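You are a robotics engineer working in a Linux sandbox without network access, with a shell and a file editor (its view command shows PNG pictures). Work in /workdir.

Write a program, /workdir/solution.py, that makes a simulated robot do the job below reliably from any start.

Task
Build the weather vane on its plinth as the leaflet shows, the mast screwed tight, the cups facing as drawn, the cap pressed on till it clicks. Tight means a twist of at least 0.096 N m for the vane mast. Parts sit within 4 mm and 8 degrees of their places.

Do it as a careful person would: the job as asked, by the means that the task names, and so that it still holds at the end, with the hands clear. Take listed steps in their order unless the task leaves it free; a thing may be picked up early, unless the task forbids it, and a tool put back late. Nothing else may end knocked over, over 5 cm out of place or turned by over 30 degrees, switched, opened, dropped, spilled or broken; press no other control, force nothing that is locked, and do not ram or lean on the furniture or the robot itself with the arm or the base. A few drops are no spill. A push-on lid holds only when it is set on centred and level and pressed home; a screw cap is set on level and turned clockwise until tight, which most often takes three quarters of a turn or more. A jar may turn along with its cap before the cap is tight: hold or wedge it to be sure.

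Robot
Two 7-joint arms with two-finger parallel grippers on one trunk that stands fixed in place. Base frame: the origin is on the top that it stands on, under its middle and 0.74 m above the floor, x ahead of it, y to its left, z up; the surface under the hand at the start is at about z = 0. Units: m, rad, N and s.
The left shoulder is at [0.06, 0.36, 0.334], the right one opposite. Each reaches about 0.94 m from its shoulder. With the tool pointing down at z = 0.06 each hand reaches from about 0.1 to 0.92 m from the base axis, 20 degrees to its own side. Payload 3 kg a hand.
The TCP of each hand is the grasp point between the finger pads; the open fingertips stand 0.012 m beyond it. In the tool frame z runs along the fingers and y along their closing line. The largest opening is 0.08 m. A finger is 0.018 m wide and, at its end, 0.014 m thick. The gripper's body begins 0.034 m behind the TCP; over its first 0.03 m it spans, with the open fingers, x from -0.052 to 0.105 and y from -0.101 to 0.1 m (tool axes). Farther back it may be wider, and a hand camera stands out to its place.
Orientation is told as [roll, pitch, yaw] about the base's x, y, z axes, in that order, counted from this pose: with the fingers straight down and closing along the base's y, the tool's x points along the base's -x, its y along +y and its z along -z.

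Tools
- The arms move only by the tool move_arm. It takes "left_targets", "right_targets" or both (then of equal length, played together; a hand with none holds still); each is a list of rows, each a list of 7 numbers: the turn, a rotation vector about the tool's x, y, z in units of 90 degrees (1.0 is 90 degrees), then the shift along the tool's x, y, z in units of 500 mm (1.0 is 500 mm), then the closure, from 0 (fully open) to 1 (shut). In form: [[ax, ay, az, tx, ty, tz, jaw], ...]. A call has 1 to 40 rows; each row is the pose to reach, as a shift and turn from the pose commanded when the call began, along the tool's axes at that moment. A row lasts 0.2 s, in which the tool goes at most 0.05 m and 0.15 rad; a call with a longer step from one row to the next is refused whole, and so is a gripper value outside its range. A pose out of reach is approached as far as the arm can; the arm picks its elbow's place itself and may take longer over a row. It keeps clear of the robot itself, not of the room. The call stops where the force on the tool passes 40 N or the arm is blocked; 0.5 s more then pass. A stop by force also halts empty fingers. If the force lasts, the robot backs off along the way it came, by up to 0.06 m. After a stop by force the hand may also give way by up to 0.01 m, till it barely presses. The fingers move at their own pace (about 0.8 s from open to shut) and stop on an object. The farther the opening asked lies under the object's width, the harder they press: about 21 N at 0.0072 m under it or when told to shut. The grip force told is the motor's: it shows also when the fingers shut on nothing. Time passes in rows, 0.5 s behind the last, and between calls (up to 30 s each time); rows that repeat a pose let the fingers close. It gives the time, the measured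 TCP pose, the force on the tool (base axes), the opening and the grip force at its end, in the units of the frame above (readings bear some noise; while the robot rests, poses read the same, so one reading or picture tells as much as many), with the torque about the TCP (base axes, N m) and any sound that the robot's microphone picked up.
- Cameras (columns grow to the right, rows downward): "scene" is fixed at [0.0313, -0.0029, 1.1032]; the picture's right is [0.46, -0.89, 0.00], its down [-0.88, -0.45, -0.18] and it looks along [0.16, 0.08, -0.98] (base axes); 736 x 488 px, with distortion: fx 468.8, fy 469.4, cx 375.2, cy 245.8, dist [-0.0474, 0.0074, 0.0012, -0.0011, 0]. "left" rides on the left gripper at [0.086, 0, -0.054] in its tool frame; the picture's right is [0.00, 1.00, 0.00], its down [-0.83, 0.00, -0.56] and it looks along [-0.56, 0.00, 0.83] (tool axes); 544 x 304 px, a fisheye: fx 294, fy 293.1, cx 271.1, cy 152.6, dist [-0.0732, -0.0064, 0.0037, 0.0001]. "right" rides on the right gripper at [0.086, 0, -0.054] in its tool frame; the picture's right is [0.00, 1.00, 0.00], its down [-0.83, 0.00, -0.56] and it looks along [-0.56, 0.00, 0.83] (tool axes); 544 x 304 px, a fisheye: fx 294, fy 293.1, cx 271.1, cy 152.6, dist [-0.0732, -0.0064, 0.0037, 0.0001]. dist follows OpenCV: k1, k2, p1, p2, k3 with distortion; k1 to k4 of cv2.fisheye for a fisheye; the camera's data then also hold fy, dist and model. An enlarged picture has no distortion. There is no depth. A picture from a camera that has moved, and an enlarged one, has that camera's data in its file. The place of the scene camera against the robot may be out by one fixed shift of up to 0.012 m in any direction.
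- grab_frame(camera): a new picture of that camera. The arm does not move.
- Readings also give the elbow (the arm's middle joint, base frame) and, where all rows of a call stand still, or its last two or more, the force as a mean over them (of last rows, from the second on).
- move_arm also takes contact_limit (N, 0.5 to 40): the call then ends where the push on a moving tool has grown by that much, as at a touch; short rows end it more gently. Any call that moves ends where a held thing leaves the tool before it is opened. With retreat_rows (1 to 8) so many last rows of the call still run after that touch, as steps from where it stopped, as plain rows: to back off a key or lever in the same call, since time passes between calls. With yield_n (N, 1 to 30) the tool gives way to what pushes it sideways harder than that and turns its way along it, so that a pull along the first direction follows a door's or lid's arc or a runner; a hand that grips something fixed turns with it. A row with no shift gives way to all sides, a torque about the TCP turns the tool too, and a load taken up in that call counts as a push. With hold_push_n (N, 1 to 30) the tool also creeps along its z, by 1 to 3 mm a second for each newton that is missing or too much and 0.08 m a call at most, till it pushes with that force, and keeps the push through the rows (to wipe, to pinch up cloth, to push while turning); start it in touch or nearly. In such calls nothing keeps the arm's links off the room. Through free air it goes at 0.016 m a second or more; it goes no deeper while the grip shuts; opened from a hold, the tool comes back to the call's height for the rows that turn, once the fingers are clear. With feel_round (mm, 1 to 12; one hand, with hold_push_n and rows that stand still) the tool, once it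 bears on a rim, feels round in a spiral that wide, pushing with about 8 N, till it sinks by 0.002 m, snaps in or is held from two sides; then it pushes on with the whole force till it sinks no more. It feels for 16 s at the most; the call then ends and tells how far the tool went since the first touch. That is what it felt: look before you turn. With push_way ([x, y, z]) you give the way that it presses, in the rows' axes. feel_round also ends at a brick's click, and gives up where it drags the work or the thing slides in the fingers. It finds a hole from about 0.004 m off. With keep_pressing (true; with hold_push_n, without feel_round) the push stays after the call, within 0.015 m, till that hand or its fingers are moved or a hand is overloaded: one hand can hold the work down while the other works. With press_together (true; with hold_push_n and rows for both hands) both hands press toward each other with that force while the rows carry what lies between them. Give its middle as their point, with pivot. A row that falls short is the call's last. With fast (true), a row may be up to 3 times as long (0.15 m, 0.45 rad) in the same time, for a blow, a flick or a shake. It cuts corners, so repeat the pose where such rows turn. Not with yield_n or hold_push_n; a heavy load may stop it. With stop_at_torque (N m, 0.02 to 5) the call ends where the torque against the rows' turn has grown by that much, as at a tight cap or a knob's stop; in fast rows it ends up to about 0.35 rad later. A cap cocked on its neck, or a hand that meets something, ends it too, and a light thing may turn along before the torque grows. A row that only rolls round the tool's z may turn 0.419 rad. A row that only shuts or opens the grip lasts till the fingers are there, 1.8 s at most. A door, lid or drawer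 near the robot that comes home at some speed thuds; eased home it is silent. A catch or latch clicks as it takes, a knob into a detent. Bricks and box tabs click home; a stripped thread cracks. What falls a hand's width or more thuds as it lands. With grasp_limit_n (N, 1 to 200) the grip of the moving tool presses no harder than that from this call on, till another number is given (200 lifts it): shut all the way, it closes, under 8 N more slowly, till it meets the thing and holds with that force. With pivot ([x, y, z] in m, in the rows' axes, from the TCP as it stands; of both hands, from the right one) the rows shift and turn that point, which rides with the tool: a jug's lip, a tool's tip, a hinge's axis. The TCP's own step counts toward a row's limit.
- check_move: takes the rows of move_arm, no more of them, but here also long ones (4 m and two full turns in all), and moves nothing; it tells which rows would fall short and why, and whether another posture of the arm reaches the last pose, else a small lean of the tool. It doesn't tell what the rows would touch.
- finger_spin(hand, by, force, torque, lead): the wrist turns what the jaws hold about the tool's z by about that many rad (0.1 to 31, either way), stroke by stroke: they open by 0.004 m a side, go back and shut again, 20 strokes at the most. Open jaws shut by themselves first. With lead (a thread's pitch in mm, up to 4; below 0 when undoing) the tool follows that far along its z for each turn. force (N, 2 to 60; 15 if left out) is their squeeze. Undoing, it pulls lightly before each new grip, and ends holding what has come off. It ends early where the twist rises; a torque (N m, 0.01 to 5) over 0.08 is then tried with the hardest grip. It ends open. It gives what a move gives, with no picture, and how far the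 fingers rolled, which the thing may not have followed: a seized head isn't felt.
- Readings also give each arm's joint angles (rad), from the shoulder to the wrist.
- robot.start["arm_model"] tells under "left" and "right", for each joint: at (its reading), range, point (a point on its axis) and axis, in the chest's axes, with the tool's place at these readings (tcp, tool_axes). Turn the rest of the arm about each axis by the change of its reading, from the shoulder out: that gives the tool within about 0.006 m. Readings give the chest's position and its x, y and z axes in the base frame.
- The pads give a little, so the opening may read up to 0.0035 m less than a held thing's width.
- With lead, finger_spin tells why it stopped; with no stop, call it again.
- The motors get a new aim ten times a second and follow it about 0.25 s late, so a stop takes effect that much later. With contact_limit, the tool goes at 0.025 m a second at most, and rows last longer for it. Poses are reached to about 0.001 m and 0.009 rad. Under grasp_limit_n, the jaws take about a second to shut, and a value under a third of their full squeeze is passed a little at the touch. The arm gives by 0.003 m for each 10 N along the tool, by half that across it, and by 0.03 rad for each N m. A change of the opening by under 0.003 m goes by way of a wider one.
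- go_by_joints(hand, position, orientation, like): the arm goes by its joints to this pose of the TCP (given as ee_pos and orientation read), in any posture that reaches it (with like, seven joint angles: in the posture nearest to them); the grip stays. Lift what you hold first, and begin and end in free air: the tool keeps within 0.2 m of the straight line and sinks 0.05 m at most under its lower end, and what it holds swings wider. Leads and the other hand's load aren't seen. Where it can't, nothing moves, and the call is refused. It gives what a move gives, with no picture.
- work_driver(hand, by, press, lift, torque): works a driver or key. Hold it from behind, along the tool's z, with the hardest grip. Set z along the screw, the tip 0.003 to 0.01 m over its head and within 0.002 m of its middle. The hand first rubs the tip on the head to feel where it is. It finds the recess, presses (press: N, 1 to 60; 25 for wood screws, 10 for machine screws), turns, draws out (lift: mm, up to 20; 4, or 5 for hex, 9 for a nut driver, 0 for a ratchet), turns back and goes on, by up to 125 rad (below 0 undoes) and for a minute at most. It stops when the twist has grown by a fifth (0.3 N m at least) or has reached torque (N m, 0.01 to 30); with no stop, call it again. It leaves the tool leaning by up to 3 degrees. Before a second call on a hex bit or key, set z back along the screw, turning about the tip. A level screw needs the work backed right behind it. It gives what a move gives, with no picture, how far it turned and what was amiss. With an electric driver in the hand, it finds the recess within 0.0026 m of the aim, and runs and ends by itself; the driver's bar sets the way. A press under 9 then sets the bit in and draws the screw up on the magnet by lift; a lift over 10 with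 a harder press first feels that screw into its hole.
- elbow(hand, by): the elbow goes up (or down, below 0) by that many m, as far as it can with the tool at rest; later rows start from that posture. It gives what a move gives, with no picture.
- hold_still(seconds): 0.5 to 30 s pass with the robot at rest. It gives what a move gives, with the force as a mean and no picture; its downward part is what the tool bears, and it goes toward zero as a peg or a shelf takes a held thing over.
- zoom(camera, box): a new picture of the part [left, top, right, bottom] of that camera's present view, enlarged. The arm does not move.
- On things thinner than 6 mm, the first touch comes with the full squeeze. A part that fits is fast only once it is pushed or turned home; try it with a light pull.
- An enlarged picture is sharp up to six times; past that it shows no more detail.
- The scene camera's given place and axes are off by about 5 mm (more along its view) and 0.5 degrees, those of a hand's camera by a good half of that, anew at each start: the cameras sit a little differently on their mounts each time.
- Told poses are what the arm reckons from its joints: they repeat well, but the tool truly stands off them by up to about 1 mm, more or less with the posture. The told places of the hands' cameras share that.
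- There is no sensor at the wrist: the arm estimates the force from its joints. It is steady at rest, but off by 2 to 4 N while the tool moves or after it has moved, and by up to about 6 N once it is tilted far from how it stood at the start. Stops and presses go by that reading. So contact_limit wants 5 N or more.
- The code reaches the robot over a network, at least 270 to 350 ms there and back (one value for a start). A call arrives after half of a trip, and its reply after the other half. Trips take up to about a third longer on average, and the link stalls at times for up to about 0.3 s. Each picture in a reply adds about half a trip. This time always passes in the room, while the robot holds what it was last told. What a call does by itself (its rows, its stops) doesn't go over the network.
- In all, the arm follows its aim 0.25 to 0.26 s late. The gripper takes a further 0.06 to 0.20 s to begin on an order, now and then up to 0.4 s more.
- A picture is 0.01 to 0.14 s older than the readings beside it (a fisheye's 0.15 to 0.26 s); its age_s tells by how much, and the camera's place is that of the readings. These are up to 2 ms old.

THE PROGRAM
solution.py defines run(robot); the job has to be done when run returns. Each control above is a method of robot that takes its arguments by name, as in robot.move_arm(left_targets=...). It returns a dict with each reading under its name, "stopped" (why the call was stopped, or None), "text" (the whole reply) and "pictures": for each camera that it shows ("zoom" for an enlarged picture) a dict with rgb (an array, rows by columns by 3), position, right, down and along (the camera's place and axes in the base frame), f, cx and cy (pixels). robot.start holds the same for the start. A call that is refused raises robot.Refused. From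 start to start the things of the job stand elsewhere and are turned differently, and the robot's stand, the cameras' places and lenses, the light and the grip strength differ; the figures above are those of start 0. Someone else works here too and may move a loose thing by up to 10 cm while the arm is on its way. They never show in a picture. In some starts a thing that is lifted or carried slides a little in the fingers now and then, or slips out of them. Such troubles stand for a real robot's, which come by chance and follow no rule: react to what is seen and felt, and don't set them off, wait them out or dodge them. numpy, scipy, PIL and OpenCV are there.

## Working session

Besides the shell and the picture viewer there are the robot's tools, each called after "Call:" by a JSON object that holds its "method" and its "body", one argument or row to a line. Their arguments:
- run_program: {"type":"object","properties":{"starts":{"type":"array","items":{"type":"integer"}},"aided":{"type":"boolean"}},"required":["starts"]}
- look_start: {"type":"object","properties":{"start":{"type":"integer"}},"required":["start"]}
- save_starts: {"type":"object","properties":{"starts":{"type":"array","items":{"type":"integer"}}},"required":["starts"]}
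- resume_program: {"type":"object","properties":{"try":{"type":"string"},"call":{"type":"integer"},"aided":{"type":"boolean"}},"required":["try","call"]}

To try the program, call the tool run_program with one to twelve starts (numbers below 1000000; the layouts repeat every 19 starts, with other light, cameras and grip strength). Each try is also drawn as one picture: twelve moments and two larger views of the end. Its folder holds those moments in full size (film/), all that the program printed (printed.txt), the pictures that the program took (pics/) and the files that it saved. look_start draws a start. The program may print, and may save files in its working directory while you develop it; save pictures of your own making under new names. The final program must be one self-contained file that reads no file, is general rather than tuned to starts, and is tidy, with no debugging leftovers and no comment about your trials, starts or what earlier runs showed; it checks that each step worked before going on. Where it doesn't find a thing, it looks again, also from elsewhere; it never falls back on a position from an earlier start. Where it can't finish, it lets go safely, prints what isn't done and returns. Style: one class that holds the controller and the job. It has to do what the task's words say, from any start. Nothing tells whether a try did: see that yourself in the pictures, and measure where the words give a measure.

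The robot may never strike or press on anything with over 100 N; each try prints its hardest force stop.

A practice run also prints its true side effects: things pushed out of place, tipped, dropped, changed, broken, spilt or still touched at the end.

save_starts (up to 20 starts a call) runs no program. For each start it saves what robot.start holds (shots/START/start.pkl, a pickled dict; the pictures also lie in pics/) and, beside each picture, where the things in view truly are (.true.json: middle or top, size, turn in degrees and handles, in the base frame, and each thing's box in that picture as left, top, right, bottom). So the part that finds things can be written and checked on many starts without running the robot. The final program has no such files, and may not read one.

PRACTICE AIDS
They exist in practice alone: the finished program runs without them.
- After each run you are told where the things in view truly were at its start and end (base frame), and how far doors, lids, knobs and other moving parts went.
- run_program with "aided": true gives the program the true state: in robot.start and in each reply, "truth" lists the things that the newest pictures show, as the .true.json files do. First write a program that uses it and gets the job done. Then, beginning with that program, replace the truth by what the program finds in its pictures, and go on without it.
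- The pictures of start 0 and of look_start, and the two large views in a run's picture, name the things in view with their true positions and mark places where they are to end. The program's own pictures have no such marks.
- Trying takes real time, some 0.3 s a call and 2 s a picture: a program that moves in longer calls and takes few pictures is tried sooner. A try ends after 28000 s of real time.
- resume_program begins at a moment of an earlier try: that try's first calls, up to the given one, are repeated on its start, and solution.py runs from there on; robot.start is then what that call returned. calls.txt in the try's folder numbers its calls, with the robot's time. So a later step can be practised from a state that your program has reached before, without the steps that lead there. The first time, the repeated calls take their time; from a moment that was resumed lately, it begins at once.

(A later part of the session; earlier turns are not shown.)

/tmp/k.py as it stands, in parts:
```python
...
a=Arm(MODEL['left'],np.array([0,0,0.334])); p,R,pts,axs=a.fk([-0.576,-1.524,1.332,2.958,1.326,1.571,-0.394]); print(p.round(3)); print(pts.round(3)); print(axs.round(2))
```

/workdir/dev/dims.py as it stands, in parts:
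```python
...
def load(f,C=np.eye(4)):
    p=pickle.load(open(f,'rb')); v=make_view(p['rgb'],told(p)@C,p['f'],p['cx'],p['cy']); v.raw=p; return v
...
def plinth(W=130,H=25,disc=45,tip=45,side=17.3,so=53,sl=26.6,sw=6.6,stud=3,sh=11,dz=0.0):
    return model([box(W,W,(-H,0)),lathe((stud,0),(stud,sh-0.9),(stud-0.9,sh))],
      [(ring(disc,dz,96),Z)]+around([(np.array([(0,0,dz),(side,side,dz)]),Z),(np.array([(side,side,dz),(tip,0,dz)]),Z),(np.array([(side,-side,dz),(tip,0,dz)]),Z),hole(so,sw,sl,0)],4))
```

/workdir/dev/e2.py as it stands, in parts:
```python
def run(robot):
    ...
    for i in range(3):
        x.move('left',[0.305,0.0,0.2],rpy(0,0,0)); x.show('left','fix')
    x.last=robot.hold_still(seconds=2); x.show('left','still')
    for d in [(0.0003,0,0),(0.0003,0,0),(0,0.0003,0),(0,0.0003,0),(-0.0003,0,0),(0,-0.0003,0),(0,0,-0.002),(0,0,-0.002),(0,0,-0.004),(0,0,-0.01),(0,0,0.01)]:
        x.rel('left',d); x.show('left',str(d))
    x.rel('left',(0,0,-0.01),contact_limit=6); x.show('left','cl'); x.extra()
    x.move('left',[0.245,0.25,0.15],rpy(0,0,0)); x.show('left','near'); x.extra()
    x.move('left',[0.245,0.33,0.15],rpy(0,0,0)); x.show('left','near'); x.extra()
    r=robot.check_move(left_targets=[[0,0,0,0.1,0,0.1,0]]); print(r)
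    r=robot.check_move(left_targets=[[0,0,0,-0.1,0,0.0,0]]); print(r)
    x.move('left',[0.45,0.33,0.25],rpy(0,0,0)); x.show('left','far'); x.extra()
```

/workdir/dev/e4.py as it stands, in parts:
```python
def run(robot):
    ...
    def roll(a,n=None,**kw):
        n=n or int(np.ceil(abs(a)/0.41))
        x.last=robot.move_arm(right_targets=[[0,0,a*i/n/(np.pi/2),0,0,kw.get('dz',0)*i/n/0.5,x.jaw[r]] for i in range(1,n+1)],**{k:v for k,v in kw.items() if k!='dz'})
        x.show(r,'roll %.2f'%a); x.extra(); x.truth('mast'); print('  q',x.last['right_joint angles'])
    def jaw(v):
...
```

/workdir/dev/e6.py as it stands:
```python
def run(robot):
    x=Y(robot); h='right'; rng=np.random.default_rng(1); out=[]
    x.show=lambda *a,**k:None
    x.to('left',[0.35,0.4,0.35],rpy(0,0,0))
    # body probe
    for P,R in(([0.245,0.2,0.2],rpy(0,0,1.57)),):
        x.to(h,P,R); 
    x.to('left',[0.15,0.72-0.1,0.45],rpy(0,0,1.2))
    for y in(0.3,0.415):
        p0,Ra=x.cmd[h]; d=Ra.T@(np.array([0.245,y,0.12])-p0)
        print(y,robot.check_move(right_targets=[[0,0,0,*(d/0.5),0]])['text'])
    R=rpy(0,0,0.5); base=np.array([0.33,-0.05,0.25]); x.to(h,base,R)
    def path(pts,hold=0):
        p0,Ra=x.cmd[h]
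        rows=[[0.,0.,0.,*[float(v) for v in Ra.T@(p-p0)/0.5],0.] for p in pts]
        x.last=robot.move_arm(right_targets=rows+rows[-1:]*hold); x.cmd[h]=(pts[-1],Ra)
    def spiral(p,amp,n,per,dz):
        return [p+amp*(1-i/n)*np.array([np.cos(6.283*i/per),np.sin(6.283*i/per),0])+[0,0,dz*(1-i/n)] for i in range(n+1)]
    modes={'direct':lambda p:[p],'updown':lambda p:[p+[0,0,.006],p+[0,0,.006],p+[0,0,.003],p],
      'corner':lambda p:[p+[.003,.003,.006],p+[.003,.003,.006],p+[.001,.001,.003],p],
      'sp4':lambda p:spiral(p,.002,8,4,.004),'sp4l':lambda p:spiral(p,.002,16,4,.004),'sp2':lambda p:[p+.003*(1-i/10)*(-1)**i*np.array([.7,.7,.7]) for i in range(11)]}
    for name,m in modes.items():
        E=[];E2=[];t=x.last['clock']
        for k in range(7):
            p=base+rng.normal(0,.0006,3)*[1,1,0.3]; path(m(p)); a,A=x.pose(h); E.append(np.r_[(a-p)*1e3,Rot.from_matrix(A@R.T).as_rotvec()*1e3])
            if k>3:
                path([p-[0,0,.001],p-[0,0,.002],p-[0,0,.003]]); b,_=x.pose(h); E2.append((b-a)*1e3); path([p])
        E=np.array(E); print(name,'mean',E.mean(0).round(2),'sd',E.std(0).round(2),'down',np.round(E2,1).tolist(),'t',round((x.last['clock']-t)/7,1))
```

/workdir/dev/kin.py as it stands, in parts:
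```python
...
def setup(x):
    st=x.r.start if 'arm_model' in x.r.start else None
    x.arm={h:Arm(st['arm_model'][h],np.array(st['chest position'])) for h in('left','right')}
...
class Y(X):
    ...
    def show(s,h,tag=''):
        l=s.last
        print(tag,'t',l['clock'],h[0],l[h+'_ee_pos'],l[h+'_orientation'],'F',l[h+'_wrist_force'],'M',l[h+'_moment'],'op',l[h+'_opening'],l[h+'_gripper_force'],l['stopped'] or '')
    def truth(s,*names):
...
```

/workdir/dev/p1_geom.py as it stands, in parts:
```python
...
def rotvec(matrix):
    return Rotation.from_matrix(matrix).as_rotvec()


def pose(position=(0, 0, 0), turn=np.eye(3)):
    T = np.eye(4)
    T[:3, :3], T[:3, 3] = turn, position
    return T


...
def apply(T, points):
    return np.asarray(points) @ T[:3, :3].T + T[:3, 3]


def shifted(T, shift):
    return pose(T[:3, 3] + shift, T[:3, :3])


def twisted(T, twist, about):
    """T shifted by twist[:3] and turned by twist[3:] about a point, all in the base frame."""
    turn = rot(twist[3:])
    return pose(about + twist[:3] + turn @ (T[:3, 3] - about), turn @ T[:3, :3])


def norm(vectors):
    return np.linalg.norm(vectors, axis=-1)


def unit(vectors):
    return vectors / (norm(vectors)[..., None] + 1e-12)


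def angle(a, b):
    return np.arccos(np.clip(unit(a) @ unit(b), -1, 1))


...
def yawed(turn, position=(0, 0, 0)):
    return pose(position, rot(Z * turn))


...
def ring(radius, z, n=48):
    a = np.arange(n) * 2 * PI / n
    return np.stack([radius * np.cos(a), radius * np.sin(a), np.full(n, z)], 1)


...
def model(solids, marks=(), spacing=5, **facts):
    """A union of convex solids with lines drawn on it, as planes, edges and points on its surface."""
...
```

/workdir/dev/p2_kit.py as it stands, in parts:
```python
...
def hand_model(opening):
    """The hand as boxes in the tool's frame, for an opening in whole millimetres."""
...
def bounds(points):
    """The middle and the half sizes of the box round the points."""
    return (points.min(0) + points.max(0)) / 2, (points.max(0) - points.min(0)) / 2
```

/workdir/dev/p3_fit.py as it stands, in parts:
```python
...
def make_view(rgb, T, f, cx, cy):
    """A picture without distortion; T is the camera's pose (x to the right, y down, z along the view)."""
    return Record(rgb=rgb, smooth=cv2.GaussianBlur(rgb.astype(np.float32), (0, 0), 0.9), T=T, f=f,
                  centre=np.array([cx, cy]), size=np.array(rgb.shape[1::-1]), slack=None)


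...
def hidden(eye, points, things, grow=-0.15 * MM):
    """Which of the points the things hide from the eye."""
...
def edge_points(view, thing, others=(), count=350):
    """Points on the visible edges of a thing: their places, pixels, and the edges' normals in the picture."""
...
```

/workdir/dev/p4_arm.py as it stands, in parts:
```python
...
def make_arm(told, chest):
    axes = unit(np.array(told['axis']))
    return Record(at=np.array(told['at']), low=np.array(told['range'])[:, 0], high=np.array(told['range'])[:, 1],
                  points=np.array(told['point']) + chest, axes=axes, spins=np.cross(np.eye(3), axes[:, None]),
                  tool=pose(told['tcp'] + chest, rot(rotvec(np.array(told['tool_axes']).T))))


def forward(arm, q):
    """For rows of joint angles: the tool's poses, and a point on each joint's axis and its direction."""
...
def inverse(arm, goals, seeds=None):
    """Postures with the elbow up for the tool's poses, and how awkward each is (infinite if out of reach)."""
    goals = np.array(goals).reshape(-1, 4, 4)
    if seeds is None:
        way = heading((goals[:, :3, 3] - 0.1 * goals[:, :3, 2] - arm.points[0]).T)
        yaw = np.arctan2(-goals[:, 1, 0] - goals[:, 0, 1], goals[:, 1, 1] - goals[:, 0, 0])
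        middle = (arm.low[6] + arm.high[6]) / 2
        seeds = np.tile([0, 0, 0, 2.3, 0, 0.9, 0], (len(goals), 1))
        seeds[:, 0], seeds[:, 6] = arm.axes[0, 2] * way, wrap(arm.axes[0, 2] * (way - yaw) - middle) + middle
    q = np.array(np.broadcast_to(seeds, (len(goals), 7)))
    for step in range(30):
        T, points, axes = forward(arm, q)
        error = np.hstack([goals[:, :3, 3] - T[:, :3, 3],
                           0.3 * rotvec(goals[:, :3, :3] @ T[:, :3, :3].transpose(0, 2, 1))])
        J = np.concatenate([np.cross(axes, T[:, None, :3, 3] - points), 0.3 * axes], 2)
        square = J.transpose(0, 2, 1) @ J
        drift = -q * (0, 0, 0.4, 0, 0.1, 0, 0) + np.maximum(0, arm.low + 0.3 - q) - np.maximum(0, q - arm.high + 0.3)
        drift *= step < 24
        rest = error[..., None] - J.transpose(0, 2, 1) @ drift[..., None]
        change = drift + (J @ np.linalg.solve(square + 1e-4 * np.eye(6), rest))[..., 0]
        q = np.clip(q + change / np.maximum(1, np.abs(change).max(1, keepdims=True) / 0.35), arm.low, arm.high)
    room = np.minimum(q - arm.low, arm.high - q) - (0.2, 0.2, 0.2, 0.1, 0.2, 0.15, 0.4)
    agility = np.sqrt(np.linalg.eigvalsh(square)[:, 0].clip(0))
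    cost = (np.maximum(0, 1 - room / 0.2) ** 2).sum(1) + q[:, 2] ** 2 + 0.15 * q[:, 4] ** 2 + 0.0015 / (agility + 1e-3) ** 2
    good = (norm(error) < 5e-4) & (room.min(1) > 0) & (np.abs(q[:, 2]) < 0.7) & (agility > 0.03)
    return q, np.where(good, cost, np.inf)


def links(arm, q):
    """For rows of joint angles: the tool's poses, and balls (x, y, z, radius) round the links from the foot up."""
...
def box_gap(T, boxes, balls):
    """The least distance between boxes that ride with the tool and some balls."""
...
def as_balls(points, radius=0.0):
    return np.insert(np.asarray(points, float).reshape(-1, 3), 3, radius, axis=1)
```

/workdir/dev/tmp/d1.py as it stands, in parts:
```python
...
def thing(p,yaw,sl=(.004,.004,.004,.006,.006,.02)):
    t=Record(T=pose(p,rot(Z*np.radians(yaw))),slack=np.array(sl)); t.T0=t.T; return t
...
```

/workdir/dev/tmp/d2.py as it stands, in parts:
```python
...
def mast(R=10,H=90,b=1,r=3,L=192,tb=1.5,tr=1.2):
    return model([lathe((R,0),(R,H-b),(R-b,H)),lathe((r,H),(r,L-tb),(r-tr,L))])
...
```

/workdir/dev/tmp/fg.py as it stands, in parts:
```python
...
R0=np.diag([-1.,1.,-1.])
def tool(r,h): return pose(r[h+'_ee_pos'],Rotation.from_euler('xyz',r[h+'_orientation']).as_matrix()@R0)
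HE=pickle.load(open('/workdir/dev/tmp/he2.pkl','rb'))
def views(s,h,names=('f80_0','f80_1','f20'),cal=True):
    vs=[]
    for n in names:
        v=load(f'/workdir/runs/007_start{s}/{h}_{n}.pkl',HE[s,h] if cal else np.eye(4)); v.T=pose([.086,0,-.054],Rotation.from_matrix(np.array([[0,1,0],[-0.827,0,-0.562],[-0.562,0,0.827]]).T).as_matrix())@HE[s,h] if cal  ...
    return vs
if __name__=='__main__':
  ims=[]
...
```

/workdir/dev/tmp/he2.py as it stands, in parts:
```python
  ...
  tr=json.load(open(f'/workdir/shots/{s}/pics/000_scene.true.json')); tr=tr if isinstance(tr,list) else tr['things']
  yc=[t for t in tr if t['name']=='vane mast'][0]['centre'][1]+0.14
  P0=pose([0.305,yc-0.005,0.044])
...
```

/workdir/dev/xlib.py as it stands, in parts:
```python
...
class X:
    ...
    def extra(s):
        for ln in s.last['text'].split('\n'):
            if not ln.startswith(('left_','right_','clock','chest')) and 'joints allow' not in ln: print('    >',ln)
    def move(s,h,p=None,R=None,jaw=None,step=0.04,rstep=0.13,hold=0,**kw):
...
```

```bash
cd /workdir; python3 - <<'E'
s=open('dev/p4_arm.py').read()
s=s.replace("(0.2, 0.2, 0.2, 0.1, 0.2, 0.15, 0.4)","(0.2, 0.2, 0.2, 0.07, 0.2, 0.15, 0.4)")
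s=s.replace("""    cost = (np.maximum(0, 1 - room / 0.2) ** 2).sum(1) + q[:, 2] ** 2 + 0.15 * q[:, 4] ** 2 + 0.0015 / (agility + 1e-3) ** 2
""","""    cost = (np.maximum(0, 1 - room / 0.2) ** 2).sum(1) + q ** 2 @ (0, 0, 1, 0, 0.15, 0, 0)
    cost += 0.0015 / (agility + 1e-3) ** 2
""")
open('dev/p4_arm.py','w').write(s)
E
cat > dev/p6_job.py <<'E'


# ----------------------------------------------------------------------------------------------------- the job

TOOL_DOWN = np.diag([-1.0, 1.0, -1.0])
COMPASS = ('red', 'green', 'blue', 'yellow')  # north, west, south, east: anticlockwise from above
SPINDLE_TIP = 192 * MM
THREAD_START = 4 * MM
APPROACH = 0.06


def slack(shift, tilt, yaw, rise=None):
    """How far a thing may be off, in millimetres and degrees."""
    return np.concatenate([np.array([shift, shift, shift if rise is None else rise]) * MM,
                           np.radians([tilt, tilt, yaw])])


class VaneBuilder:
    """The controller and the job.  A step that goes wrong raises RuntimeError and is taken up again."""

    def __init__(self, robot):
        self.robot, self.reading = robot, robot.start
        self.hands = [self.make_hand('left', 1), self.make_hand('right', -1)]
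        self.hands[0].other, self.hands[1].other = self.hands[::-1]
        self.things, self.plinth, self.floor = [], None, 0.03
        self.walls = np.array([0.72, 0.53])
        self.fixtures = as_balls([(-0.01, 0, z) for z in np.arange(0, 1, 0.04)] + [(0.04, 0, 0.04)], 0.06)
        self.read()

    def make_hand(self, name, side):
        start = self.robot.start
        picture = start['pictures'][name]
        hand = Record(name=name, side=side, arm=make_arm(start['arm_model'][name], np.array(start['chest position'])),
                      lens=picture, aim=self.told_pose(name), closure=0.0, load=None, grasp=None)
        axes = np.stack([picture['right'], picture['down'], picture['along']], 1)
        hand.mount = inv(hand.aim) @ pose(picture['position'], rot(rotvec(axes)))
        hand.rest = pose((0.40, 0.40 * side, 0.42), TOOL_DOWN)
        hand.rest_q = inverse(hand.arm, hand.rest)[0][0]
        return hand

    # ------------------------------------------------------------------------------------------------- the steps

    def build(self):
        steps = [('mast', self.set_mast), ('tiles', self.set_tiles), ('bead', lambda: self.thread('bead', 90)),
                 ('shaft', lambda: self.thread('shaft', 104, -PI / 2)), ('fin and head', self.set_arrow),
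                 ('spacer', lambda: self.thread('spacer', 124)), ('cross', lambda: self.thread('cross', 166)),
                 ('cups', self.set_cups), ('cap', self.set_cap)]
        try:
            self.prepare()
            while steps:
                steps[0][1]()
                print('done:', steps.pop(0)[0])
        except (RuntimeError, self.robot.Refused) as trouble:
            print(f'Stopped: {trouble}. Not done: {", ".join(name for name, _ in steps)}.')
        self.withdraw()

    def prepare(self):
        for hand in self.hands:
            self.calibrate(hand)
        self.survey()

    def set_mast(self):
        self.mount(self.named('mast'), [self.seat(self.plinth, pose(Z * THREAD_START), 11.2 * MM - THREAD_START)])
        self.tighten(self.named('mast')[0])

    def set_tiles(self):
        self.mount(self.named('tile'), [self.seat(self.plinth, yawed(k * PI / 2) @ yawed(PI / 2, X * 53 * MM), colour=c)
                                        for k, c in enumerate(COMPASS)])

    def thread(self, name, height, yaw=0.0):
        seat = self.seat(self.named('mast')[0], yawed(yaw, Z * height * MM), SPINDLE_TIP - height * MM)
        self.mount(self.named(name), [seat])

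    def set_arrow(self):
        for name, x in (('fin', -80), ('head', 80)):
            self.mount(self.named(name), [self.seat(self.named('shaft')[0], pose(np.array([x, 0, 16]) * MM))])

    def set_cups(self):
        on_arm = yawed(-PI / 2, np.array([66, 0, 10]) * MM)
        self.mount(self.named('cup'), [self.seat(self.named('cross')[0], yawed(k * PI / 2) @ on_arm,
                                                 colour='red' if k == 3 else 'white') for k in range(4)])

    def set_cap(self):
        self.thread('cap', 188.5)

    def named(self, name):
        return [thing for thing in self.things if thing.name == name]

    @staticmethod
    def seat(base, local, entry=9 * MM, colour=None):
        """A place on another thing; `entry` is how far above it the part first meets that thing."""
        return Record(base=base, local=local, entry=entry, colour=colour, taken=False)

    def withdraw(self):
        for hand in self.hands:
            self.park(hand)

    # ------------------------------------------------------------------------------------------ mounting one part

    def mount(self, parts, seats):
        """Puts each of the parts into a free seat of its colour, the easiest first."""
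        troubles = 0
        while not all(seat.taken for seat in seats):
            try:
                self.advance([part for part in parts if part.seat is None], [s for s in seats if not s.taken])
            except (RuntimeError, self.robot.Refused) as trouble:
                troubles += 1
                if troubles > 4 + 2 * len(seats):
                    raise
                print(f'{parts[0].name}: {trouble}; trying again')

    def advance(self, parts, seats):
        """Takes the next move toward a filled seat: a pick, a change of hands or the setting in."""
        holder = next((hand for hand in self.hands if hand.load), None)
        if holder is None:
            if any(part.T is None for part in parts):
                self.survey()
            plans = [plan for plan in (self.plan_pick(part, seats) for part in parts) if plan]
            if not plans:
                raise RuntimeError('no way to take hold of it')
            self.pick(min(plans, key=lambda plan: plan.total), seats)
            return
        self.check_load(holder)
        held = Record(T=inv(holder.grasp), width=holder.opening, cost=0.0)
        plan = self.cheapest([[option] for option in self.settings(holder, holder.load, [held], seats)])
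        if plan:
            self.set_in(plan.options[0])
        else:
            self.hand_over(holder, seats)

    def pick(self, plan, seats):
        option = plan.options[0]
        hand, part = option.hand, option.part
        self.make_room(option)
        self.open(hand, option.opening)
        self.travel(hand, option.start, option.start_q)
        expected = part.T
        if not self.inspect(hand, part, slack(4, 2, 6, 2)):
            part.T = None
            raise RuntimeError('it is not where it was')
        T = part.T @ inv(expected) @ option.T
        T = shifted(T, Z * max(0, self.floor + 0.7 * MM - self.lowest(T, option.opening)))
        self.move(hand, shifted(T, -0.012 * T[:3, 2]), T, pace=0.03)
        self.grasp(hand, part)
        self.move(hand, shifted(hand.aim, Z * 0.012), shifted(hand.aim, Z * 0.05), pace=0.012)

    def grasp(self, hand, part):
        self.close(hand)
        if hand.opening < 2 * MM:
            part.T = None
            self.let_go(hand, 0.05)
            raise RuntimeError('the fingers shut on nothing')
        hand.load, hand.grasp = part, inv(hand.T) @ part.T

    def check_load(self, hand):
        """Measures how the part sits in the fingers."""
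        part = hand.load
        part.pivot = apply(inv(hand.grasp), Z * 3 * MM)
        if not (self.inspect(hand, part, slack(1.5, 2, 2)) or self.inspect(hand, part, slack(5, 10, 10))):
            print('load not recognised')
            part.T = hand.T @ hand.grasp
        hand.grasp = inv(hand.T) @ part.T

    def let_go(self, hand, opening, back=APPROACH):
        hand.load = None
        self.open(hand, opening)
        self.move(hand, shifted(hand.aim, -0.015 * hand.aim[:3, 2]), shifted(hand.aim, -back * hand.aim[:3, 2]),
                  pace=0.02)

    def set_in(self, option):
        hand, part, seat = option.hand, option.part, option.seat
        local = seat.local @ option.same
        self.make_room(option)
        self.travel(hand, option.start, option.start_q)
        self.post_watcher(option)
        self.watch(hand, part, seat, slack(2, 3, 3), slack(1.5, 1, 3, 1))
        for attempt in range(4):
            self.line_up(hand, part, seat, local)
            self.move(hand, shifted(hand.aim, -Z * (self.height(part, seat, local) - seat.entry + 3 * MM)), pace=1.5 * MM)
            self.watch(hand, part, seat, slack(1, 2, 1, 2), slack(0.7, 1, 1))
            if self.height(part, seat, local) < seat.entry - 1.5 * MM:
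                break
            self.move(hand, shifted(hand.aim, Z * 6 * MM))
            self.watch(hand, part, seat, slack(1, 2, 1), slack(0.7, 1, 1))
        else:
            self.move(hand, shifted(hand.aim, Z * 0.03))
            raise RuntimeError('it does not go in')
        depth = self.height(part, seat, local) - option.drop + 1.5 * MM
        self.move(hand, shifted(hand.aim, -Z * depth), pace=max(1.5 * MM, depth / 20), contact_limit=15)
        self.watch(hand, part, seat, slack(1, 2, 1, 2), slack(0.7, 1, 1))
        self.let_go(hand, option.opening)
        part.T = seat.base.T @ local
        self.watch(hand, part, seat, slack(1, 2, 2, 2), slack(0.7, 1, 2))
        part.T = part.T @ inv(option.same)
        part.seat, seat.taken = seat, True
        del part.pivot

    @staticmethod
    def height(part, seat, local):
        return (inv(seat.base.T @ local) @ part.T)[2, 3] * local[2, 2]

    def line_up(self, hand, part, seat, local):
        """Brings the part just over its seat; each correction is approached from above, against the joints' friction."""
        tip = -Z * part.model.peg * MM
        for attempt in range(7):
            goal = seat.base.T @ pose(Z * (seat.entry + 2 * MM)) @ local
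            shift, turn = apply(goal, tip) - apply(part.T, tip), rotvec(goal[:3, :3] @ part.T[:3, :3].T)
            self.note('off', (shift / MM).round(2), np.degrees(turn).round(2))
            turn *= norm(turn) > 0.008 + 0.004 * attempt
            if norm(shift[:2]) < (0.2 if part.model.peg else 0.4) * MM + attempt * 0.03 * MM and abs(shift[2]) < 1.2 * MM and not turn.any():
                return
            aim = twisted(hand.aim, np.concatenate([shift, turn]), apply(part.T, tip))
            above = shifted(aim, Z * 6 * MM)
            self.move(hand, above, above, shifted(aim, Z * 3 * MM), aim)
            self.watch(hand, part, seat, slack(0.7, 1, 1), slack(0.5, 0.5, 0.7))

    def tighten(self, mast):
        top = [grip for grip in mast.model.grips if grip.width < 0.01]
        options = [option for hand in self.hands for option in self.pickings(hand, mast, top)]
        for option in options:
            option.cost += (option.q[6] - (option.hand.arm.low[6] + option.hand.arm.high[6]) / 2) ** 2
        option = self.cheapest([[option] for option in options]).options[0]
        hand = option.hand
        self.make_room(option)
        self.open(hand, option.opening)
        self.travel(hand, option.start, option.start_q)
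        self.move(hand, option.T, pace=0.02)
        for attempt in range(4):
            reply = self.call('finger_spin', hand=hand.name, by=30, force=15, torque=0.14, lead=1.0)
            hand.aim = hand.T
            if reply['stopped']:
                break
        self.let_go(hand, option.opening)
        mast.T = self.plinth.T.copy()

    def hand_over(self, giver, seats):
        raise RuntimeError('no way to set it in')

    # --------------------------------------------------------------------------------------------------- planning

    def plan_pick(self, part, seats):
        chains = []
        for hand in self.hands:
            settings = self.settings(hand, part, part.model.grips, seats)
            for option in self.pickings(hand, part, part.model.grips):
                chains += [[option, setting] for setting in settings if setting.grip is option.grip]
        return self.cheapest(chains)

    def pickings(self, hand, part, grips_):
        """The ways in which the hand reaches the part where it lies."""
        options = []
        for grip, same in itertools.product(grips_, part.model.same):
            T, opening = part.T @ same @ grip.T, min(0.08, grip.width + 0.018)
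            rise = max(0, self.floor + MM - self.lowest(T, opening)) if T[2, 2] < 0.1 else np.inf
            if rise < 8 * MM:
                T = shifted(T, Z * rise)
                options.append(Record(grip=grip, T=T, start=shifted(T, -APPROACH * T[:3, 2]), opening=opening,
                                      seat=None, cost=grip.cost + 1 + T[2, 2] + 150 * rise))
        return self.in_reach(hand, part, options)

    def settings(self, hand, part, grips_, seats):
        """The ways in which the hand reaches a seat with the part."""
        options = []
        for grip, same, seat in itertools.product(grips_, part.model.same, seats):
            T = seat.base.T @ seat.local @ same @ grip.T
            if seat.colour in (None, part.colour) and T[2, 2] < 0.2 and grip.cost < 2.5:
                options.append(Record(grip=grip, T=T, start=shifted(T, Z * (seat.entry + 0.025)), same=same, seat=seat,
                                      opening=min(0.08, grip.width + 0.012), cost=1 + T[2, 2]))
        return self.in_reach(hand, part, options)

    @staticmethod
    def in_reach(hand, part, options):
        if not options:
            return []
        starts, start_costs = inverse(hand.arm, [option.start for option in options])
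        ends, end_costs = inverse(hand.arm, [option.T for option in options], starts)
        for option, start, end, cost in zip(options, starts, ends, np.maximum(start_costs, end_costs)):
            option.hand, option.part, option.start_q, option.q, option.risk = hand, part, start, end, None
            option.cost += cost + 0.03 * norm(start - hand.q) ** 2 + (np.inf if norm(end - start) > 0.8 else 0)
        return [option for option in options if np.isfinite(option.cost)]

    def cheapest(self, chains):
        """The chain of options with the least cost, counting how near each comes to other things."""
        best = None
        for chain in sorted(chains, key=lambda chain: sum(option.cost for option in chain)):
            total = sum(option.cost for option in chain)
            if best and total >= best.total:
                break
            for option in chain:
                if option.risk is None and np.isfinite(total):
                    option.risk = self.risk(option)
                total += option.risk or 0
            if total < (best.total if best else np.inf):
                best = Record(options=chain, total=total)
        return best

    def risk(self, option):
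        hand, part, T = option.hand, option.part, option.T
        boxes = hand_model(round(option.opening / MM)).boxes
        balls = np.concatenate([self.surroundings(part), self.robot_balls(hand.other, hand.other.rest_q)])
        option.drop = 0.0
        if option.seat is None:
            own, path = part.T, [shifted(T, Z * rise) for rise in (0, 0.02, 0.05)]
        else:
            own = option.seat.base.T @ option.seat.local
            while box_gap(shifted(T, Z * option.drop), boxes, balls) < 3 * MM:
                option.drop += 5 * MM
                if option.drop > option.seat.entry - 0.025:
                    return np.inf
            own, T = shifted(own, Z * option.drop), shifted(T, Z * option.drop)
            path = [shifted(T, Z * rise) for rise in np.linspace(0, option.start[2, 3] - T[2, 3], 4)]
        retreat = [shifted(T, -back * T[:3, 2]) for back in (0, 0.015, 0.035, APPROACH)]
        if min(box_gap(step, boxes, as_balls(apply(own, part.model.points))) for step in retreat) < 0.7 * MM:
            return np.inf
        gap = min(box_gap(step, boxes, balls) for step in path + retreat[1:])
        if gap < 2.5 * MM:
            return np.inf
        postures, costs = inverse(hand.arm, [path[0], path[-1], retreat[-1]], option.q)
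        if not np.isfinite(costs).all() or self.gaps(hand, postures, boxes, balls).min() < 2.5 * MM:
            return np.inf
        option.postures = postures
        return 2 * max(0, 1 - gap / 0.012) ** 2 + 15 * option.drop

    @staticmethod
    def lowest(T, opening):
        boxes = hand_model(round(opening / MM)).boxes
        return T[2, 3] + (boxes[:, 0] @ T[2, :3] - boxes[:, 1] @ np.abs(T[2, :3])).min()

    def surroundings(self, *left_out):
        things = [t for t in self.things if t.T is not None and not any(t is other for other in left_out)]
        return np.concatenate([self.fixtures] + [as_balls(apply(thing.T, thing.model.points)) for thing in things])

    @staticmethod
    def robot_balls(hand, q):
        """Balls round an arm and its hand, with some room to spare."""
        T, balls = links(hand.arm, q[None])
        grid = [(0, y, z, 40) for y in (-70, -35, 0, 35, 70) for z in (-55, -95, -130)]
        grid += [(0, y, -8, 24) for y in (-45, -15, 15, 45)] + [(88, 0, -60, 30), (50, 0, -80, 25), (-40, 0, -60, 28)]
        grid = np.array(grid) * MM
        return np.concatenate([balls[0], np.hstack([apply(T[0], grid[:, :3]), grid[:, 3:]])]) + (0, 0, 0, 0.015)

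    def gaps(self, hand, postures, boxes, balls):
        """For each posture, the least distance of the arm and its hand from the balls and the walls."""
        result = []
        for T, own in zip(*links(hand.arm, postures)):
            moving = own[4:]
            high = balls[balls[:, 2] + balls[:, 3] > (moving[:, 2] - moving[:, 3]).min() - 0.03]
            middles, halves = apply(T, boxes[:, 0]), boxes[:, 1] @ np.abs(T[:3, :3]).T
            result.append(min(box_gap(T, boxes, np.concatenate([balls, own[:13]])),
                              (cdist(moving[:, :3], high[:, :3]) - moving[:, 3:] - high[:, 3]).min(initial=1),
                              (self.walls - (middles + halves)[:, :2]).min(),
                              (self.walls - moving[:, :2] - moving[:, 3:]).min(),
                              (moving[:, 2] - moving[:, 3]).min() - self.floor,
                              (middles - halves)[:, 2].min() - self.floor + 2.5 * MM))
        return np.array(result)

    def hand_boxes(self, hand):
        boxes = hand_model(round(hand.opening / MM)).boxes
        if hand.load is None:
            return boxes
        return np.concatenate([boxes, [bounds(apply(hand.grasp, solid)) for solid in hand.load.model.solids]])

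    def make_room(self, option):
        """Sends the other arm to rest if it stands in the way of an option."""
        hand = option.hand
        boxes, balls = hand_model(round(option.opening / MM)).boxes, self.robot_balls(hand.other, hand.other.q)
        if self.gaps(hand, np.vstack([option.postures, option.start_q]), boxes, balls).min() < 2.5 * MM:
            self.park(hand.other)

    def park(self, hand):
        if norm(hand.q - hand.rest_q) > 0.2:
            self.travel(hand, hand.rest, hand.rest_q, insist=False)

    def travel(self, hand, T, q, insist=True):
        """Goes through free air to a pose and posture."""
        route = self.route(hand, T, q)
        if route is None and insist:
            self.park(hand.other)
            route = self.route(hand, T, q)
        if route is None:
            raise RuntimeError('no free way for the arm')
        for T, q in route:
            reply = self.call('go_by_joints', hand=hand.name, position=T[:3, 3].tolist(), like=q.tolist(),
                              orientation=Rotation.from_matrix(T[:3, :3] @ TOOL_DOWN).as_euler('xyz').tolist())
            self.after_move(hand, T, reply)

    def route(self, hand, T, q):
        """The shortest free way by at most two poses between, as a list of poses and postures."""
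        boxes = self.hand_boxes(hand)
        balls = np.concatenate([self.surroundings(hand.load), self.robot_balls(hand.other, hand.other.q)])
        nodes = [(hand.T, hand.q), (T, q), (hand.rest, hand.rest_q)]
        for end, posture in nodes[:2]:
            raised = [shifted(end, Z * rise) for rise in (0.06, 0.14, 0.22, 0.32) if end[2, 3] + rise < 0.52]
            if raised:
                nodes += [(via, at) for via, at, cost in zip(raised, *inverse(hand.arm, raised, posture))
                          if np.isfinite(cost)]
        end_gaps = self.gaps(hand, np.array([hand.q, q]), boxes, balls)

        @functools.lru_cache(maxsize=None)
        def free(i, j):
            (a, first), (b, last) = nodes[i], nodes[j]
            postures = np.linspace(first, last, 3 + int(np.abs(last - first) @ (20, 20, 12, 14, 6, 6, 3)))
            places = forward(hand.arm, postures)[0][:, :3, 3]
            line = np.linspace(a[:3, 3], b[:3, 3], 20)
            if cdist(places, line).min(1).max() > 0.17 or places[:, 2].min() < line[:, 2].min() - 0.04:
                return False
            from_ends = cdist(places, [hand.T[:3, 3], T[:3, 3]])
            need = (end_gaps + 0.08 * from_ends).min(1).clip(max=0.02) - 2 * MM
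            return all((self.gaps(hand, postures[k::4], boxes, balls) >= need[k::4]).all() for k in (2, 0, 1, 3)
                       if k < len(postures))

        ways = [(0, *vias, 1) for n in range(3) for vias in itertools.permutations(range(2, len(nodes)), n)]
        ways.sort(key=lambda way: sum(0.7 + norm(nodes[i][1] - nodes[j][1]) for i, j in zip(way, way[1:])))
        return next(([nodes[k] for k in way[1:]] for way in ways if all(map(free, way, way[1:]))), None)

    # ---------------------------------------------------------------------------------------------------- looking

    def look(self, hand, centre, radius):
        """An enlarged picture of a ball of space from a hand's camera."""
        local = apply(inv(hand.T @ hand.mount), centre)
        lens, off_axis = hand.lens, angle(local, Z)
        size = np.array(lens['rgb'].shape[1::-1])
        pixel = lens['f'] * off_axis * (1 + lens['dist'][0] * off_axis ** 2) * unit(local[:2])
        half = np.clip(lens['f'] * radius / norm(local), 45, 150)
        middle = np.clip(pixel + (lens['cx'], lens['cy']), half, size - half)
        return self.zoom(hand, [*(middle - half), *(middle + half)])

    def zoom(self, hand, frame):
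        picture = self.robot.zoom(camera=hand.name, box=[int(v) for v in frame])['pictures']['zoom']
        return make_view(picture['rgb'], hand.T @ hand.mount, picture['f'], picture['cx'], picture['cy'])

    def calibrate(self, hand):
        """Finds how the camera sits on the hand from its view of the open fingers."""
        self.open(hand, 0.08)
        self.travel(hand, hand.rest, hand.rest_q)
        views = [self.look(hand, apply(hand.T, (0, side * 0.05, -0.003)), 0.028) for side in (1, -1)]
        fingers = Record(model=OPEN_FINGERS, T=hand.T, pivot=hand.mount[:3, 3], slack=slack(5, 0.35, 0.35))
        fit(views, [fingers])
        self.note('cal', fingers.match, ((fingers.T - hand.T)[:3, 3] / MM).round(1), views=views, things=[fingers])
        hand.mount = inv(fingers.T) @ hand.T @ hand.mount

    def screens(self, *left_out):
        """Everything that may hide something from a camera."""
        hands = [Record(model=hand_model(round(hand.opening / MM)), T=hand.T) for hand in self.hands]
        return hands + [t for t in self.things if t.T is not None and not any(t is other for other in left_out)]

    def inspect(self, hand, thing, leeway):
        """Refines a thing's pose from one hand's camera; tells whether it is there."""
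        before, thing.slack = thing.T, leeway
        view = self.look(hand, apply(thing.T, thing.model.middle), thing.model.radius + 0.012)
        fit([view], [thing], self.screens(thing))
        self.note('inspect', thing.name, round(thing.match, 2), thing.seen, ((thing.T - before)[:3, 3] / MM).round(1),
                  np.degrees(rotvec(thing.T[:3, :3] @ before[:3, :3].T)).round(1), views=[view], things=[thing])
        if thing.match < 0.55:
            thing.T = before
        return thing.match >= 0.55

    def watch(self, hand, part, seat, part_leeway, base_leeway):
        """Measures a part and the thing that it goes onto with both hands' cameras."""
        base = seat.base
        centre = apply(base.T @ seat.local, Z * (seat.entry + 0.005 if hand.load else 0.01))
        views = [self.look(h, centre, 0.045) for h in (hand, hand.other)]
        views[1].slack = slack(0.8, 0.12, 0.12)
        part.slack, base.slack = part_leeway, base_leeway
        fit(views, [part, base], self.screens(part, base))
        rel = inv(base.T @ seat.local) @ part.T
        self.note('watch', part.name, round(part.match, 2), part.seen, round(base.match, 2), base.seen, (rel[:3, 3] / MM).round(2),
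                  np.degrees(rotvec(rel[:3, :3])).round(1), views=views, things=[part, base])
        if hand.load:
            hand.grasp = inv(hand.T) @ part.T

    def post_watcher(self, option):
        """Brings the free hand's camera to where it sees the seat from the side."""
        hand, watcher, seat = option.hand, option.hand.other, option.seat
        self.open(watcher, 0.08)
        place = seat.base.T @ seat.local
        target = apply(place, Z * (seat.entry - option.part.model.peg * MM + 4 * MM))
        spots = target + np.concatenate([ring(8 * MM, z, 6) for z in (0, 6 * MM)])
        holding = shifted(option.T, Z * seat.entry)
        screens = [Record(model=hand_model(round(hand.opening / MM)), T=holding)] + self.screens(option.part, seat.base)[2:]
        first_view = unit((apply(holding, hand.mount[:3, 3]) - target) * (1, 1, 0))
        balls = np.concatenate([self.surroundings()] + [self.robot_balls(hand, q) for q in (*option.postures, hand.q)])
        cameras, costs = [], []
        for way, rise, distance in itertools.product(np.arange(0, 2 * PI, PI / 9), (0.3, 0.5, 0.7), (0.22, 0.28, 0.35)):
            turn = rot(Z * way) @ rot(Y * (rise + 0.2)) @ np.stack([Y, Z, X], 1)
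            sight = rot(Z * way) @ rot(Y * rise) @ X
            cameras.append(pose(target - distance * sight, turn))
            costs.append(3 * (sight @ first_view) ** 2 + 5 * distance + rise)
        tools = np.array(cameras) @ inv(watcher.mount)
        postures, awkward = inverse(watcher.arm, tools)
        costs = costs + awkward + 0.15 * norm(postures - watcher.q)
        for k in np.flatnonzero(np.isfinite(costs)):
            costs[k] += 8 * hidden(cameras[k][:3, 3], spots, screens, 0).mean()
        for k in np.argsort(costs)[:np.isfinite(costs).sum()]:
            if self.gaps(watcher, postures[k][None], self.hand_boxes(watcher), balls)[0] > 0.012:
                if self.route(watcher, tools[k], postures[k]):
                    self.note('watcher', round(costs[k], 2), (cameras[k][:3, 3] - target).round(2))
                    self.travel(watcher, tools[k], postures[k])
                    return
        raise RuntimeError('no place to watch from')

    # -------------------------------------------------------------------------------------------------- the robot

    def told_pose(self, name):
        turn = Rotation.from_euler('xyz', self.reading[name + '_orientation']).as_matrix()
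        return pose(self.reading[name + '_ee_pos'], turn @ TOOL_DOWN)

    def read(self):
        for hand in self.hands:
            hand.T, hand.q = self.told_pose(hand.name), np.array(self.reading[hand.name + '_joint angles'])
            hand.opening = max(0.0, self.reading[hand.name + '_opening'])
            if hand.load:
                hand.load.T = hand.T @ hand.grasp

    def call(self, control, **arguments):
        self.reading = getattr(self.robot, control)(**arguments)
        self.read()
        return self.reading

    def move(self, hand, *poses, pace=0.04, **options):
        """Moves the tool straight from pose to pose, by at most `pace` in a row."""
        rows, back = [], inv(hand.aim)
        last = np.zeros(6)
        for T in poses:
            relative = back @ T
            goal = np.concatenate([rotvec(relative[:3, :3]), relative[:3, 3]])
            count = int(max(norm((goal - last)[:3]) / 0.12, norm((goal - last)[3:]) / pace)) + 1
            rows += [[*(row[:3] / (PI / 2)), *(row[3:] / 0.5), hand.closure]
                     for row in np.linspace(last, goal, count + 1)[1:]]
            last = goal
        reply = self.call('move_arm', **{hand.name + '_targets': np.array(rows).tolist()}, **options)
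        return self.after_move(hand, poses[-1], reply, touching=bool(options))

    def after_move(self, hand, aim, reply, touching=False):
        """Keeps track of the commanded pose and of the load; tells whether the move ran to its end."""
        complete = not reply['stopped'] and 'out of reach' not in reply['text']
        hand.aim = aim if complete else hand.T
        if hand.load and hand.opening < 2 * MM:
            hand.load.T, hand.load = None, None
            raise RuntimeError('it slipped out of the fingers')
        if not complete and not touching:
            raise RuntimeError(reply['stopped'] or 'a pose is out of reach')
        return complete

    def open(self, hand, opening):
        if abs(hand.closure - (1 - opening / 0.08)) > 0.01:
            hand.closure = 1 - opening / 0.08
            self.move(hand, hand.aim)

    def close(self, hand):
        hand.closure = 1.0
        self.move(hand, hand.aim)


def run(robot):
    VaneBuilder(robot).build()
E
cat > dev/harness.py <<'E'


# ======================================================================= development harness (not part of the final)
import pickle, time, os, sys
from PIL import Image
NAMES={'north tile':('tile','red'),'east tile':('tile','yellow'),'south tile':('tile','blue'),'west tile':('tile','green'),'bearing bead':('bead','white'),
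 'arrow shaft':('shaft','wood'),'arrow head':('head','red'),'tail fin':('fin','blue'),'spacer tube':('spacer','black'),'rotor cross':('cross','wood'),
 'wind cup':('cup','white'),'vane mast':('mast','wood'),'spindle cap':('cap','black')}
def from_truth(t):
    name,colour=NAMES[t['name']]; m=KIT[name]; R=rot(Z*np.radians(t['yaw']-(90 if name=='cup' else 0)))
    return Record(name=name,colour=colour,model=m,T=pose(np.array(t['centre'])-R@m.middle,R),seat=None,tilt=t['tilt'])
def overlay(view,things,others=()):
    im=view.rgb.copy()
    for k,t in enumerate(things):
        _,px,_=edge_points(view,t,[o for o in (*things,*others) if o is not t],200)
        for u,v in px: cv2.circle(im,(int(round(u*8)),int(round(v*8))),6,[(0,255,255),(255,0,255)][k%2],-1,cv2.LINE_AA,3)
    return im[::-1,::-1]
class Dev(VaneBuilder):
    n=0; calls=0
    def __init__(s,robot):
        s.log=open('log.txt','w'); s.t0=time.time(); s.cpu=time.process_time(); super().__init__(robot)
    def note(s,*a,views=None,things=None):
        tag=''
        if views:
            s.n+=1; tag=f'#{s.n:03d}'
            ims=[overlay(v,things,[o for o in s.screens(*things)] if a[0]!='cal' else ()) for v in views]; H=max(i.shape[0] for i in ims)
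            Image.fromarray(np.hstack([np.pad(i,((0,H-i.shape[0]),(0,0),(0,0))) for i in ims])).save(f'v{s.n:03d}.jpg',quality=88)
            pickle.dump(dict(views=[(v.T,v.f,v.centre,cv2.imencode('.jpg',v.rgb,[1,97])[1]) for v in views],things=[(getattr(t,'name',''),t.T) for t in things],
               hands=[(h.T,h.opening) for h in s.hands],world=[(t.name,t.T) for t in s.things]),open(f'v{s.n:03d}.pkl','wb'))
        print(f"{s.reading['clock']:6.1f}",tag,*a,file=s.log,flush=True)
    def call(s,control,**k):
        cpu=time.process_time()-s.cpu
        try: r=super().call(control,**k)
        except s.robot.Refused as e: s.note('REFUSED',control,e); raise
        s.cpu=time.process_time()
        h=k.get('hand') or ('left' if 'left_targets' in k else 'right')
        extra=[l for l in r['text'].split('\n') if not l.startswith(('left_','right_','clock','chest','truth')) and 'joints allow' not in l and 'so far' not in l]
        s.note('  ',control[:4],h[0],r[h+'_ee_pos'],r[h+'_orientation'],'F',r[h+'_wrist_force'],'op',r[h+'_opening'],r[h+'_gripper_force'],
               {a:b for a,b in k.items() if a not in('hand','position','orientation','like','left_targets','right_targets')} or '',
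               'dq %.2f'%np.abs(np.array(k['like'])-r[h+'_joint angles']).max() if 'like' in k else '','cpu %.1f'%cpu if cpu>1 else '',*extra)
        return r
E
cat > dev/aided.py <<'E'
    def survey(s):
        if s.things: raise RuntimeError('lost')
        tr=s.robot.start['truth']; s.things=[from_truth(t) for t in tr if t['name'] in NAMES]
        s.named('cup')[0].colour='red'
        yc=s.named('mast')[0].T[1,3]+0.14
        s.plinth=Record(name='plinth',colour='brown',model=KIT['plinth'],T=pose([0.305,yc-0.005,0.044]),seat=None); s.things.append(s.plinth)
        s.floor=0.019; s.walls=s.plinth.T[:2,3]+(0.415,0.635)
        s.fixtures=np.concatenate([s.fixtures,as_balls([(0.535+0.25*z,yc+y,z) for z in np.arange(0.01,0.275,0.015) for y in np.arange(-0.22,0.221,0.015)],0.008)])
E
cat > dev/fake.py <<'E'
"""kinematic stand-in for the robot: checks planning offline (no pictures)"""
import sys,json
src=''.join(open(f'/workdir/dev/{p}.py').read() for p in('p1_geom','p2_kit','p3_fit','p4_arm','p6_job','harness','aided'))
exec(compile(src,'all','exec'))
class Fake:
    class Refused(Exception): pass
    def __init__(s,n):
        s.start=pickle.load(open(f'/workdir/shots/{n}/start.pkl','rb'))
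        tr=json.load(open(f'/workdir/shots/{n}/pics/000_scene.true.json')); s.start['truth']=tr if isinstance(tr,list) else tr['things']
        s.r={k:v for k,v in s.start.items()}; s.r['text']=''; s.arm={h:make_arm(s.start['arm_model'][h],np.array([0,0,.334])) for h in('left','right')}; s.n=0
    def put(s,h,T,q):
        s.r[h+'_ee_pos']=T[:3,3].round(5).tolist(); s.r[h+'_orientation']=Rotation.from_matrix(T[:3,:3]@TOOL_DOWN).as_euler('xyz').round(5).tolist(); s.r[h+'_joint angles']=list(q); return dict(s.r)
    def go_by_joints(s,hand,position,orientation,like):
        s.r['clock']+=1.5+np.abs(np.array(like)-s.r[hand+'_joint angles']).max()*1.2; s.n+=1
        return s.put(hand,pose(position,Rotation.from_euler('xyz',orientation).as_matrix()@TOOL_DOWN),like)
    def move_arm(s,**k):
        h='left' if 'left_targets' in k else 'right'; row=np.array(k[h+'_targets'][-1]); assert len(k[h+'_targets'])<=40
        T=pose(s.r[h+'_ee_pos'],Rotation.from_euler('xyz',s.r[h+'_orientation']).as_matrix()@TOOL_DOWN)@pose(row[3:6]*.5,rot(row[:3]*PI/2))
        s.r[h+'_opening']=0.08*(1-row[6]) if row[6]<1 else s.width; s.r['clock']+=1+0.2*len(k[h+'_targets'])
        return s.put(h,T,inverse(s.arm[h],T,np.array(s.r[h+'_joint angles']))[0][0])
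    def finger_spin(s,**k): return dict(s.r,stopped='tight')
class Off(Dev):
    def calibrate(s,hand): s.travel(hand,hand.rest,hand.rest_q)
    def inspect(s,*a): return True
    def watch(s,*a): pass
    def pick(s,plan,seats):
        o=plan.options[0]; s.robot.width=o.grip.width; b=plan.options[-1]
        print(f"  {o.part.name:6s}{o.part.colour:7s}{o.hand.name[0]} w{o.grip.width*1e3:.0f} tilt {np.degrees(angle(o.T[:3,2],-Z)):.0f}/{np.degrees(angle(b.T[:3,2],-Z)):.0f} cost {o.cost:.1f}+{o.risk:.1f} {b.cost:.1f}+{b.risk:.1f} drop {b.drop*1e3:.0f} n{len(plan.options)} t{s.reading['clock']:.0f} j{s.robot.n} cpu{time.process_time()-s.c0:.0f}")
        super().pick(plan,seats)
if __name__=='__main__':
  os.chdir('/tmp')
  for n in map(int,sys.argv[1:]):
    print('start',n); d=Off(Fake(n)); d.c0=time.process_time(); d.build()
E
cd /workdir; time python3 dev/fake.py 14 | grep -v '^done'
```

```text
start 14
  mast  wood   r w6 tilt 0/0 cost 0.1+0.0 0.1+0.0 drop 0 n2 t4 j2 cpu1
  tile  red    l w6 tilt 50/50 cost 0.5+0.0 0.6+0.0 drop 0 n2 t33 j6 cpu14
tile: no place to watch from; trying again
tile: no place to watch from; trying again
tile: no place to watch from; trying again
tile: no place to watch from; trying again
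tile: no place to watch from; trying again
tile: no place to watch from; trying again
tile: no place to watch from; trying again
tile: no place to watch from; trying again
tile: no place to watch from; trying again
tile: no place to watch from; trying again
tile: no place to watch from; trying again
tile: no place to watch from; trying again
Stopped: no place to watch from. Not done: tiles, bead, shaft, fin and head, spacer, cross, cups, cap.
real	0m22.430s
user	0m21.299s
sys	0m0.515s
```

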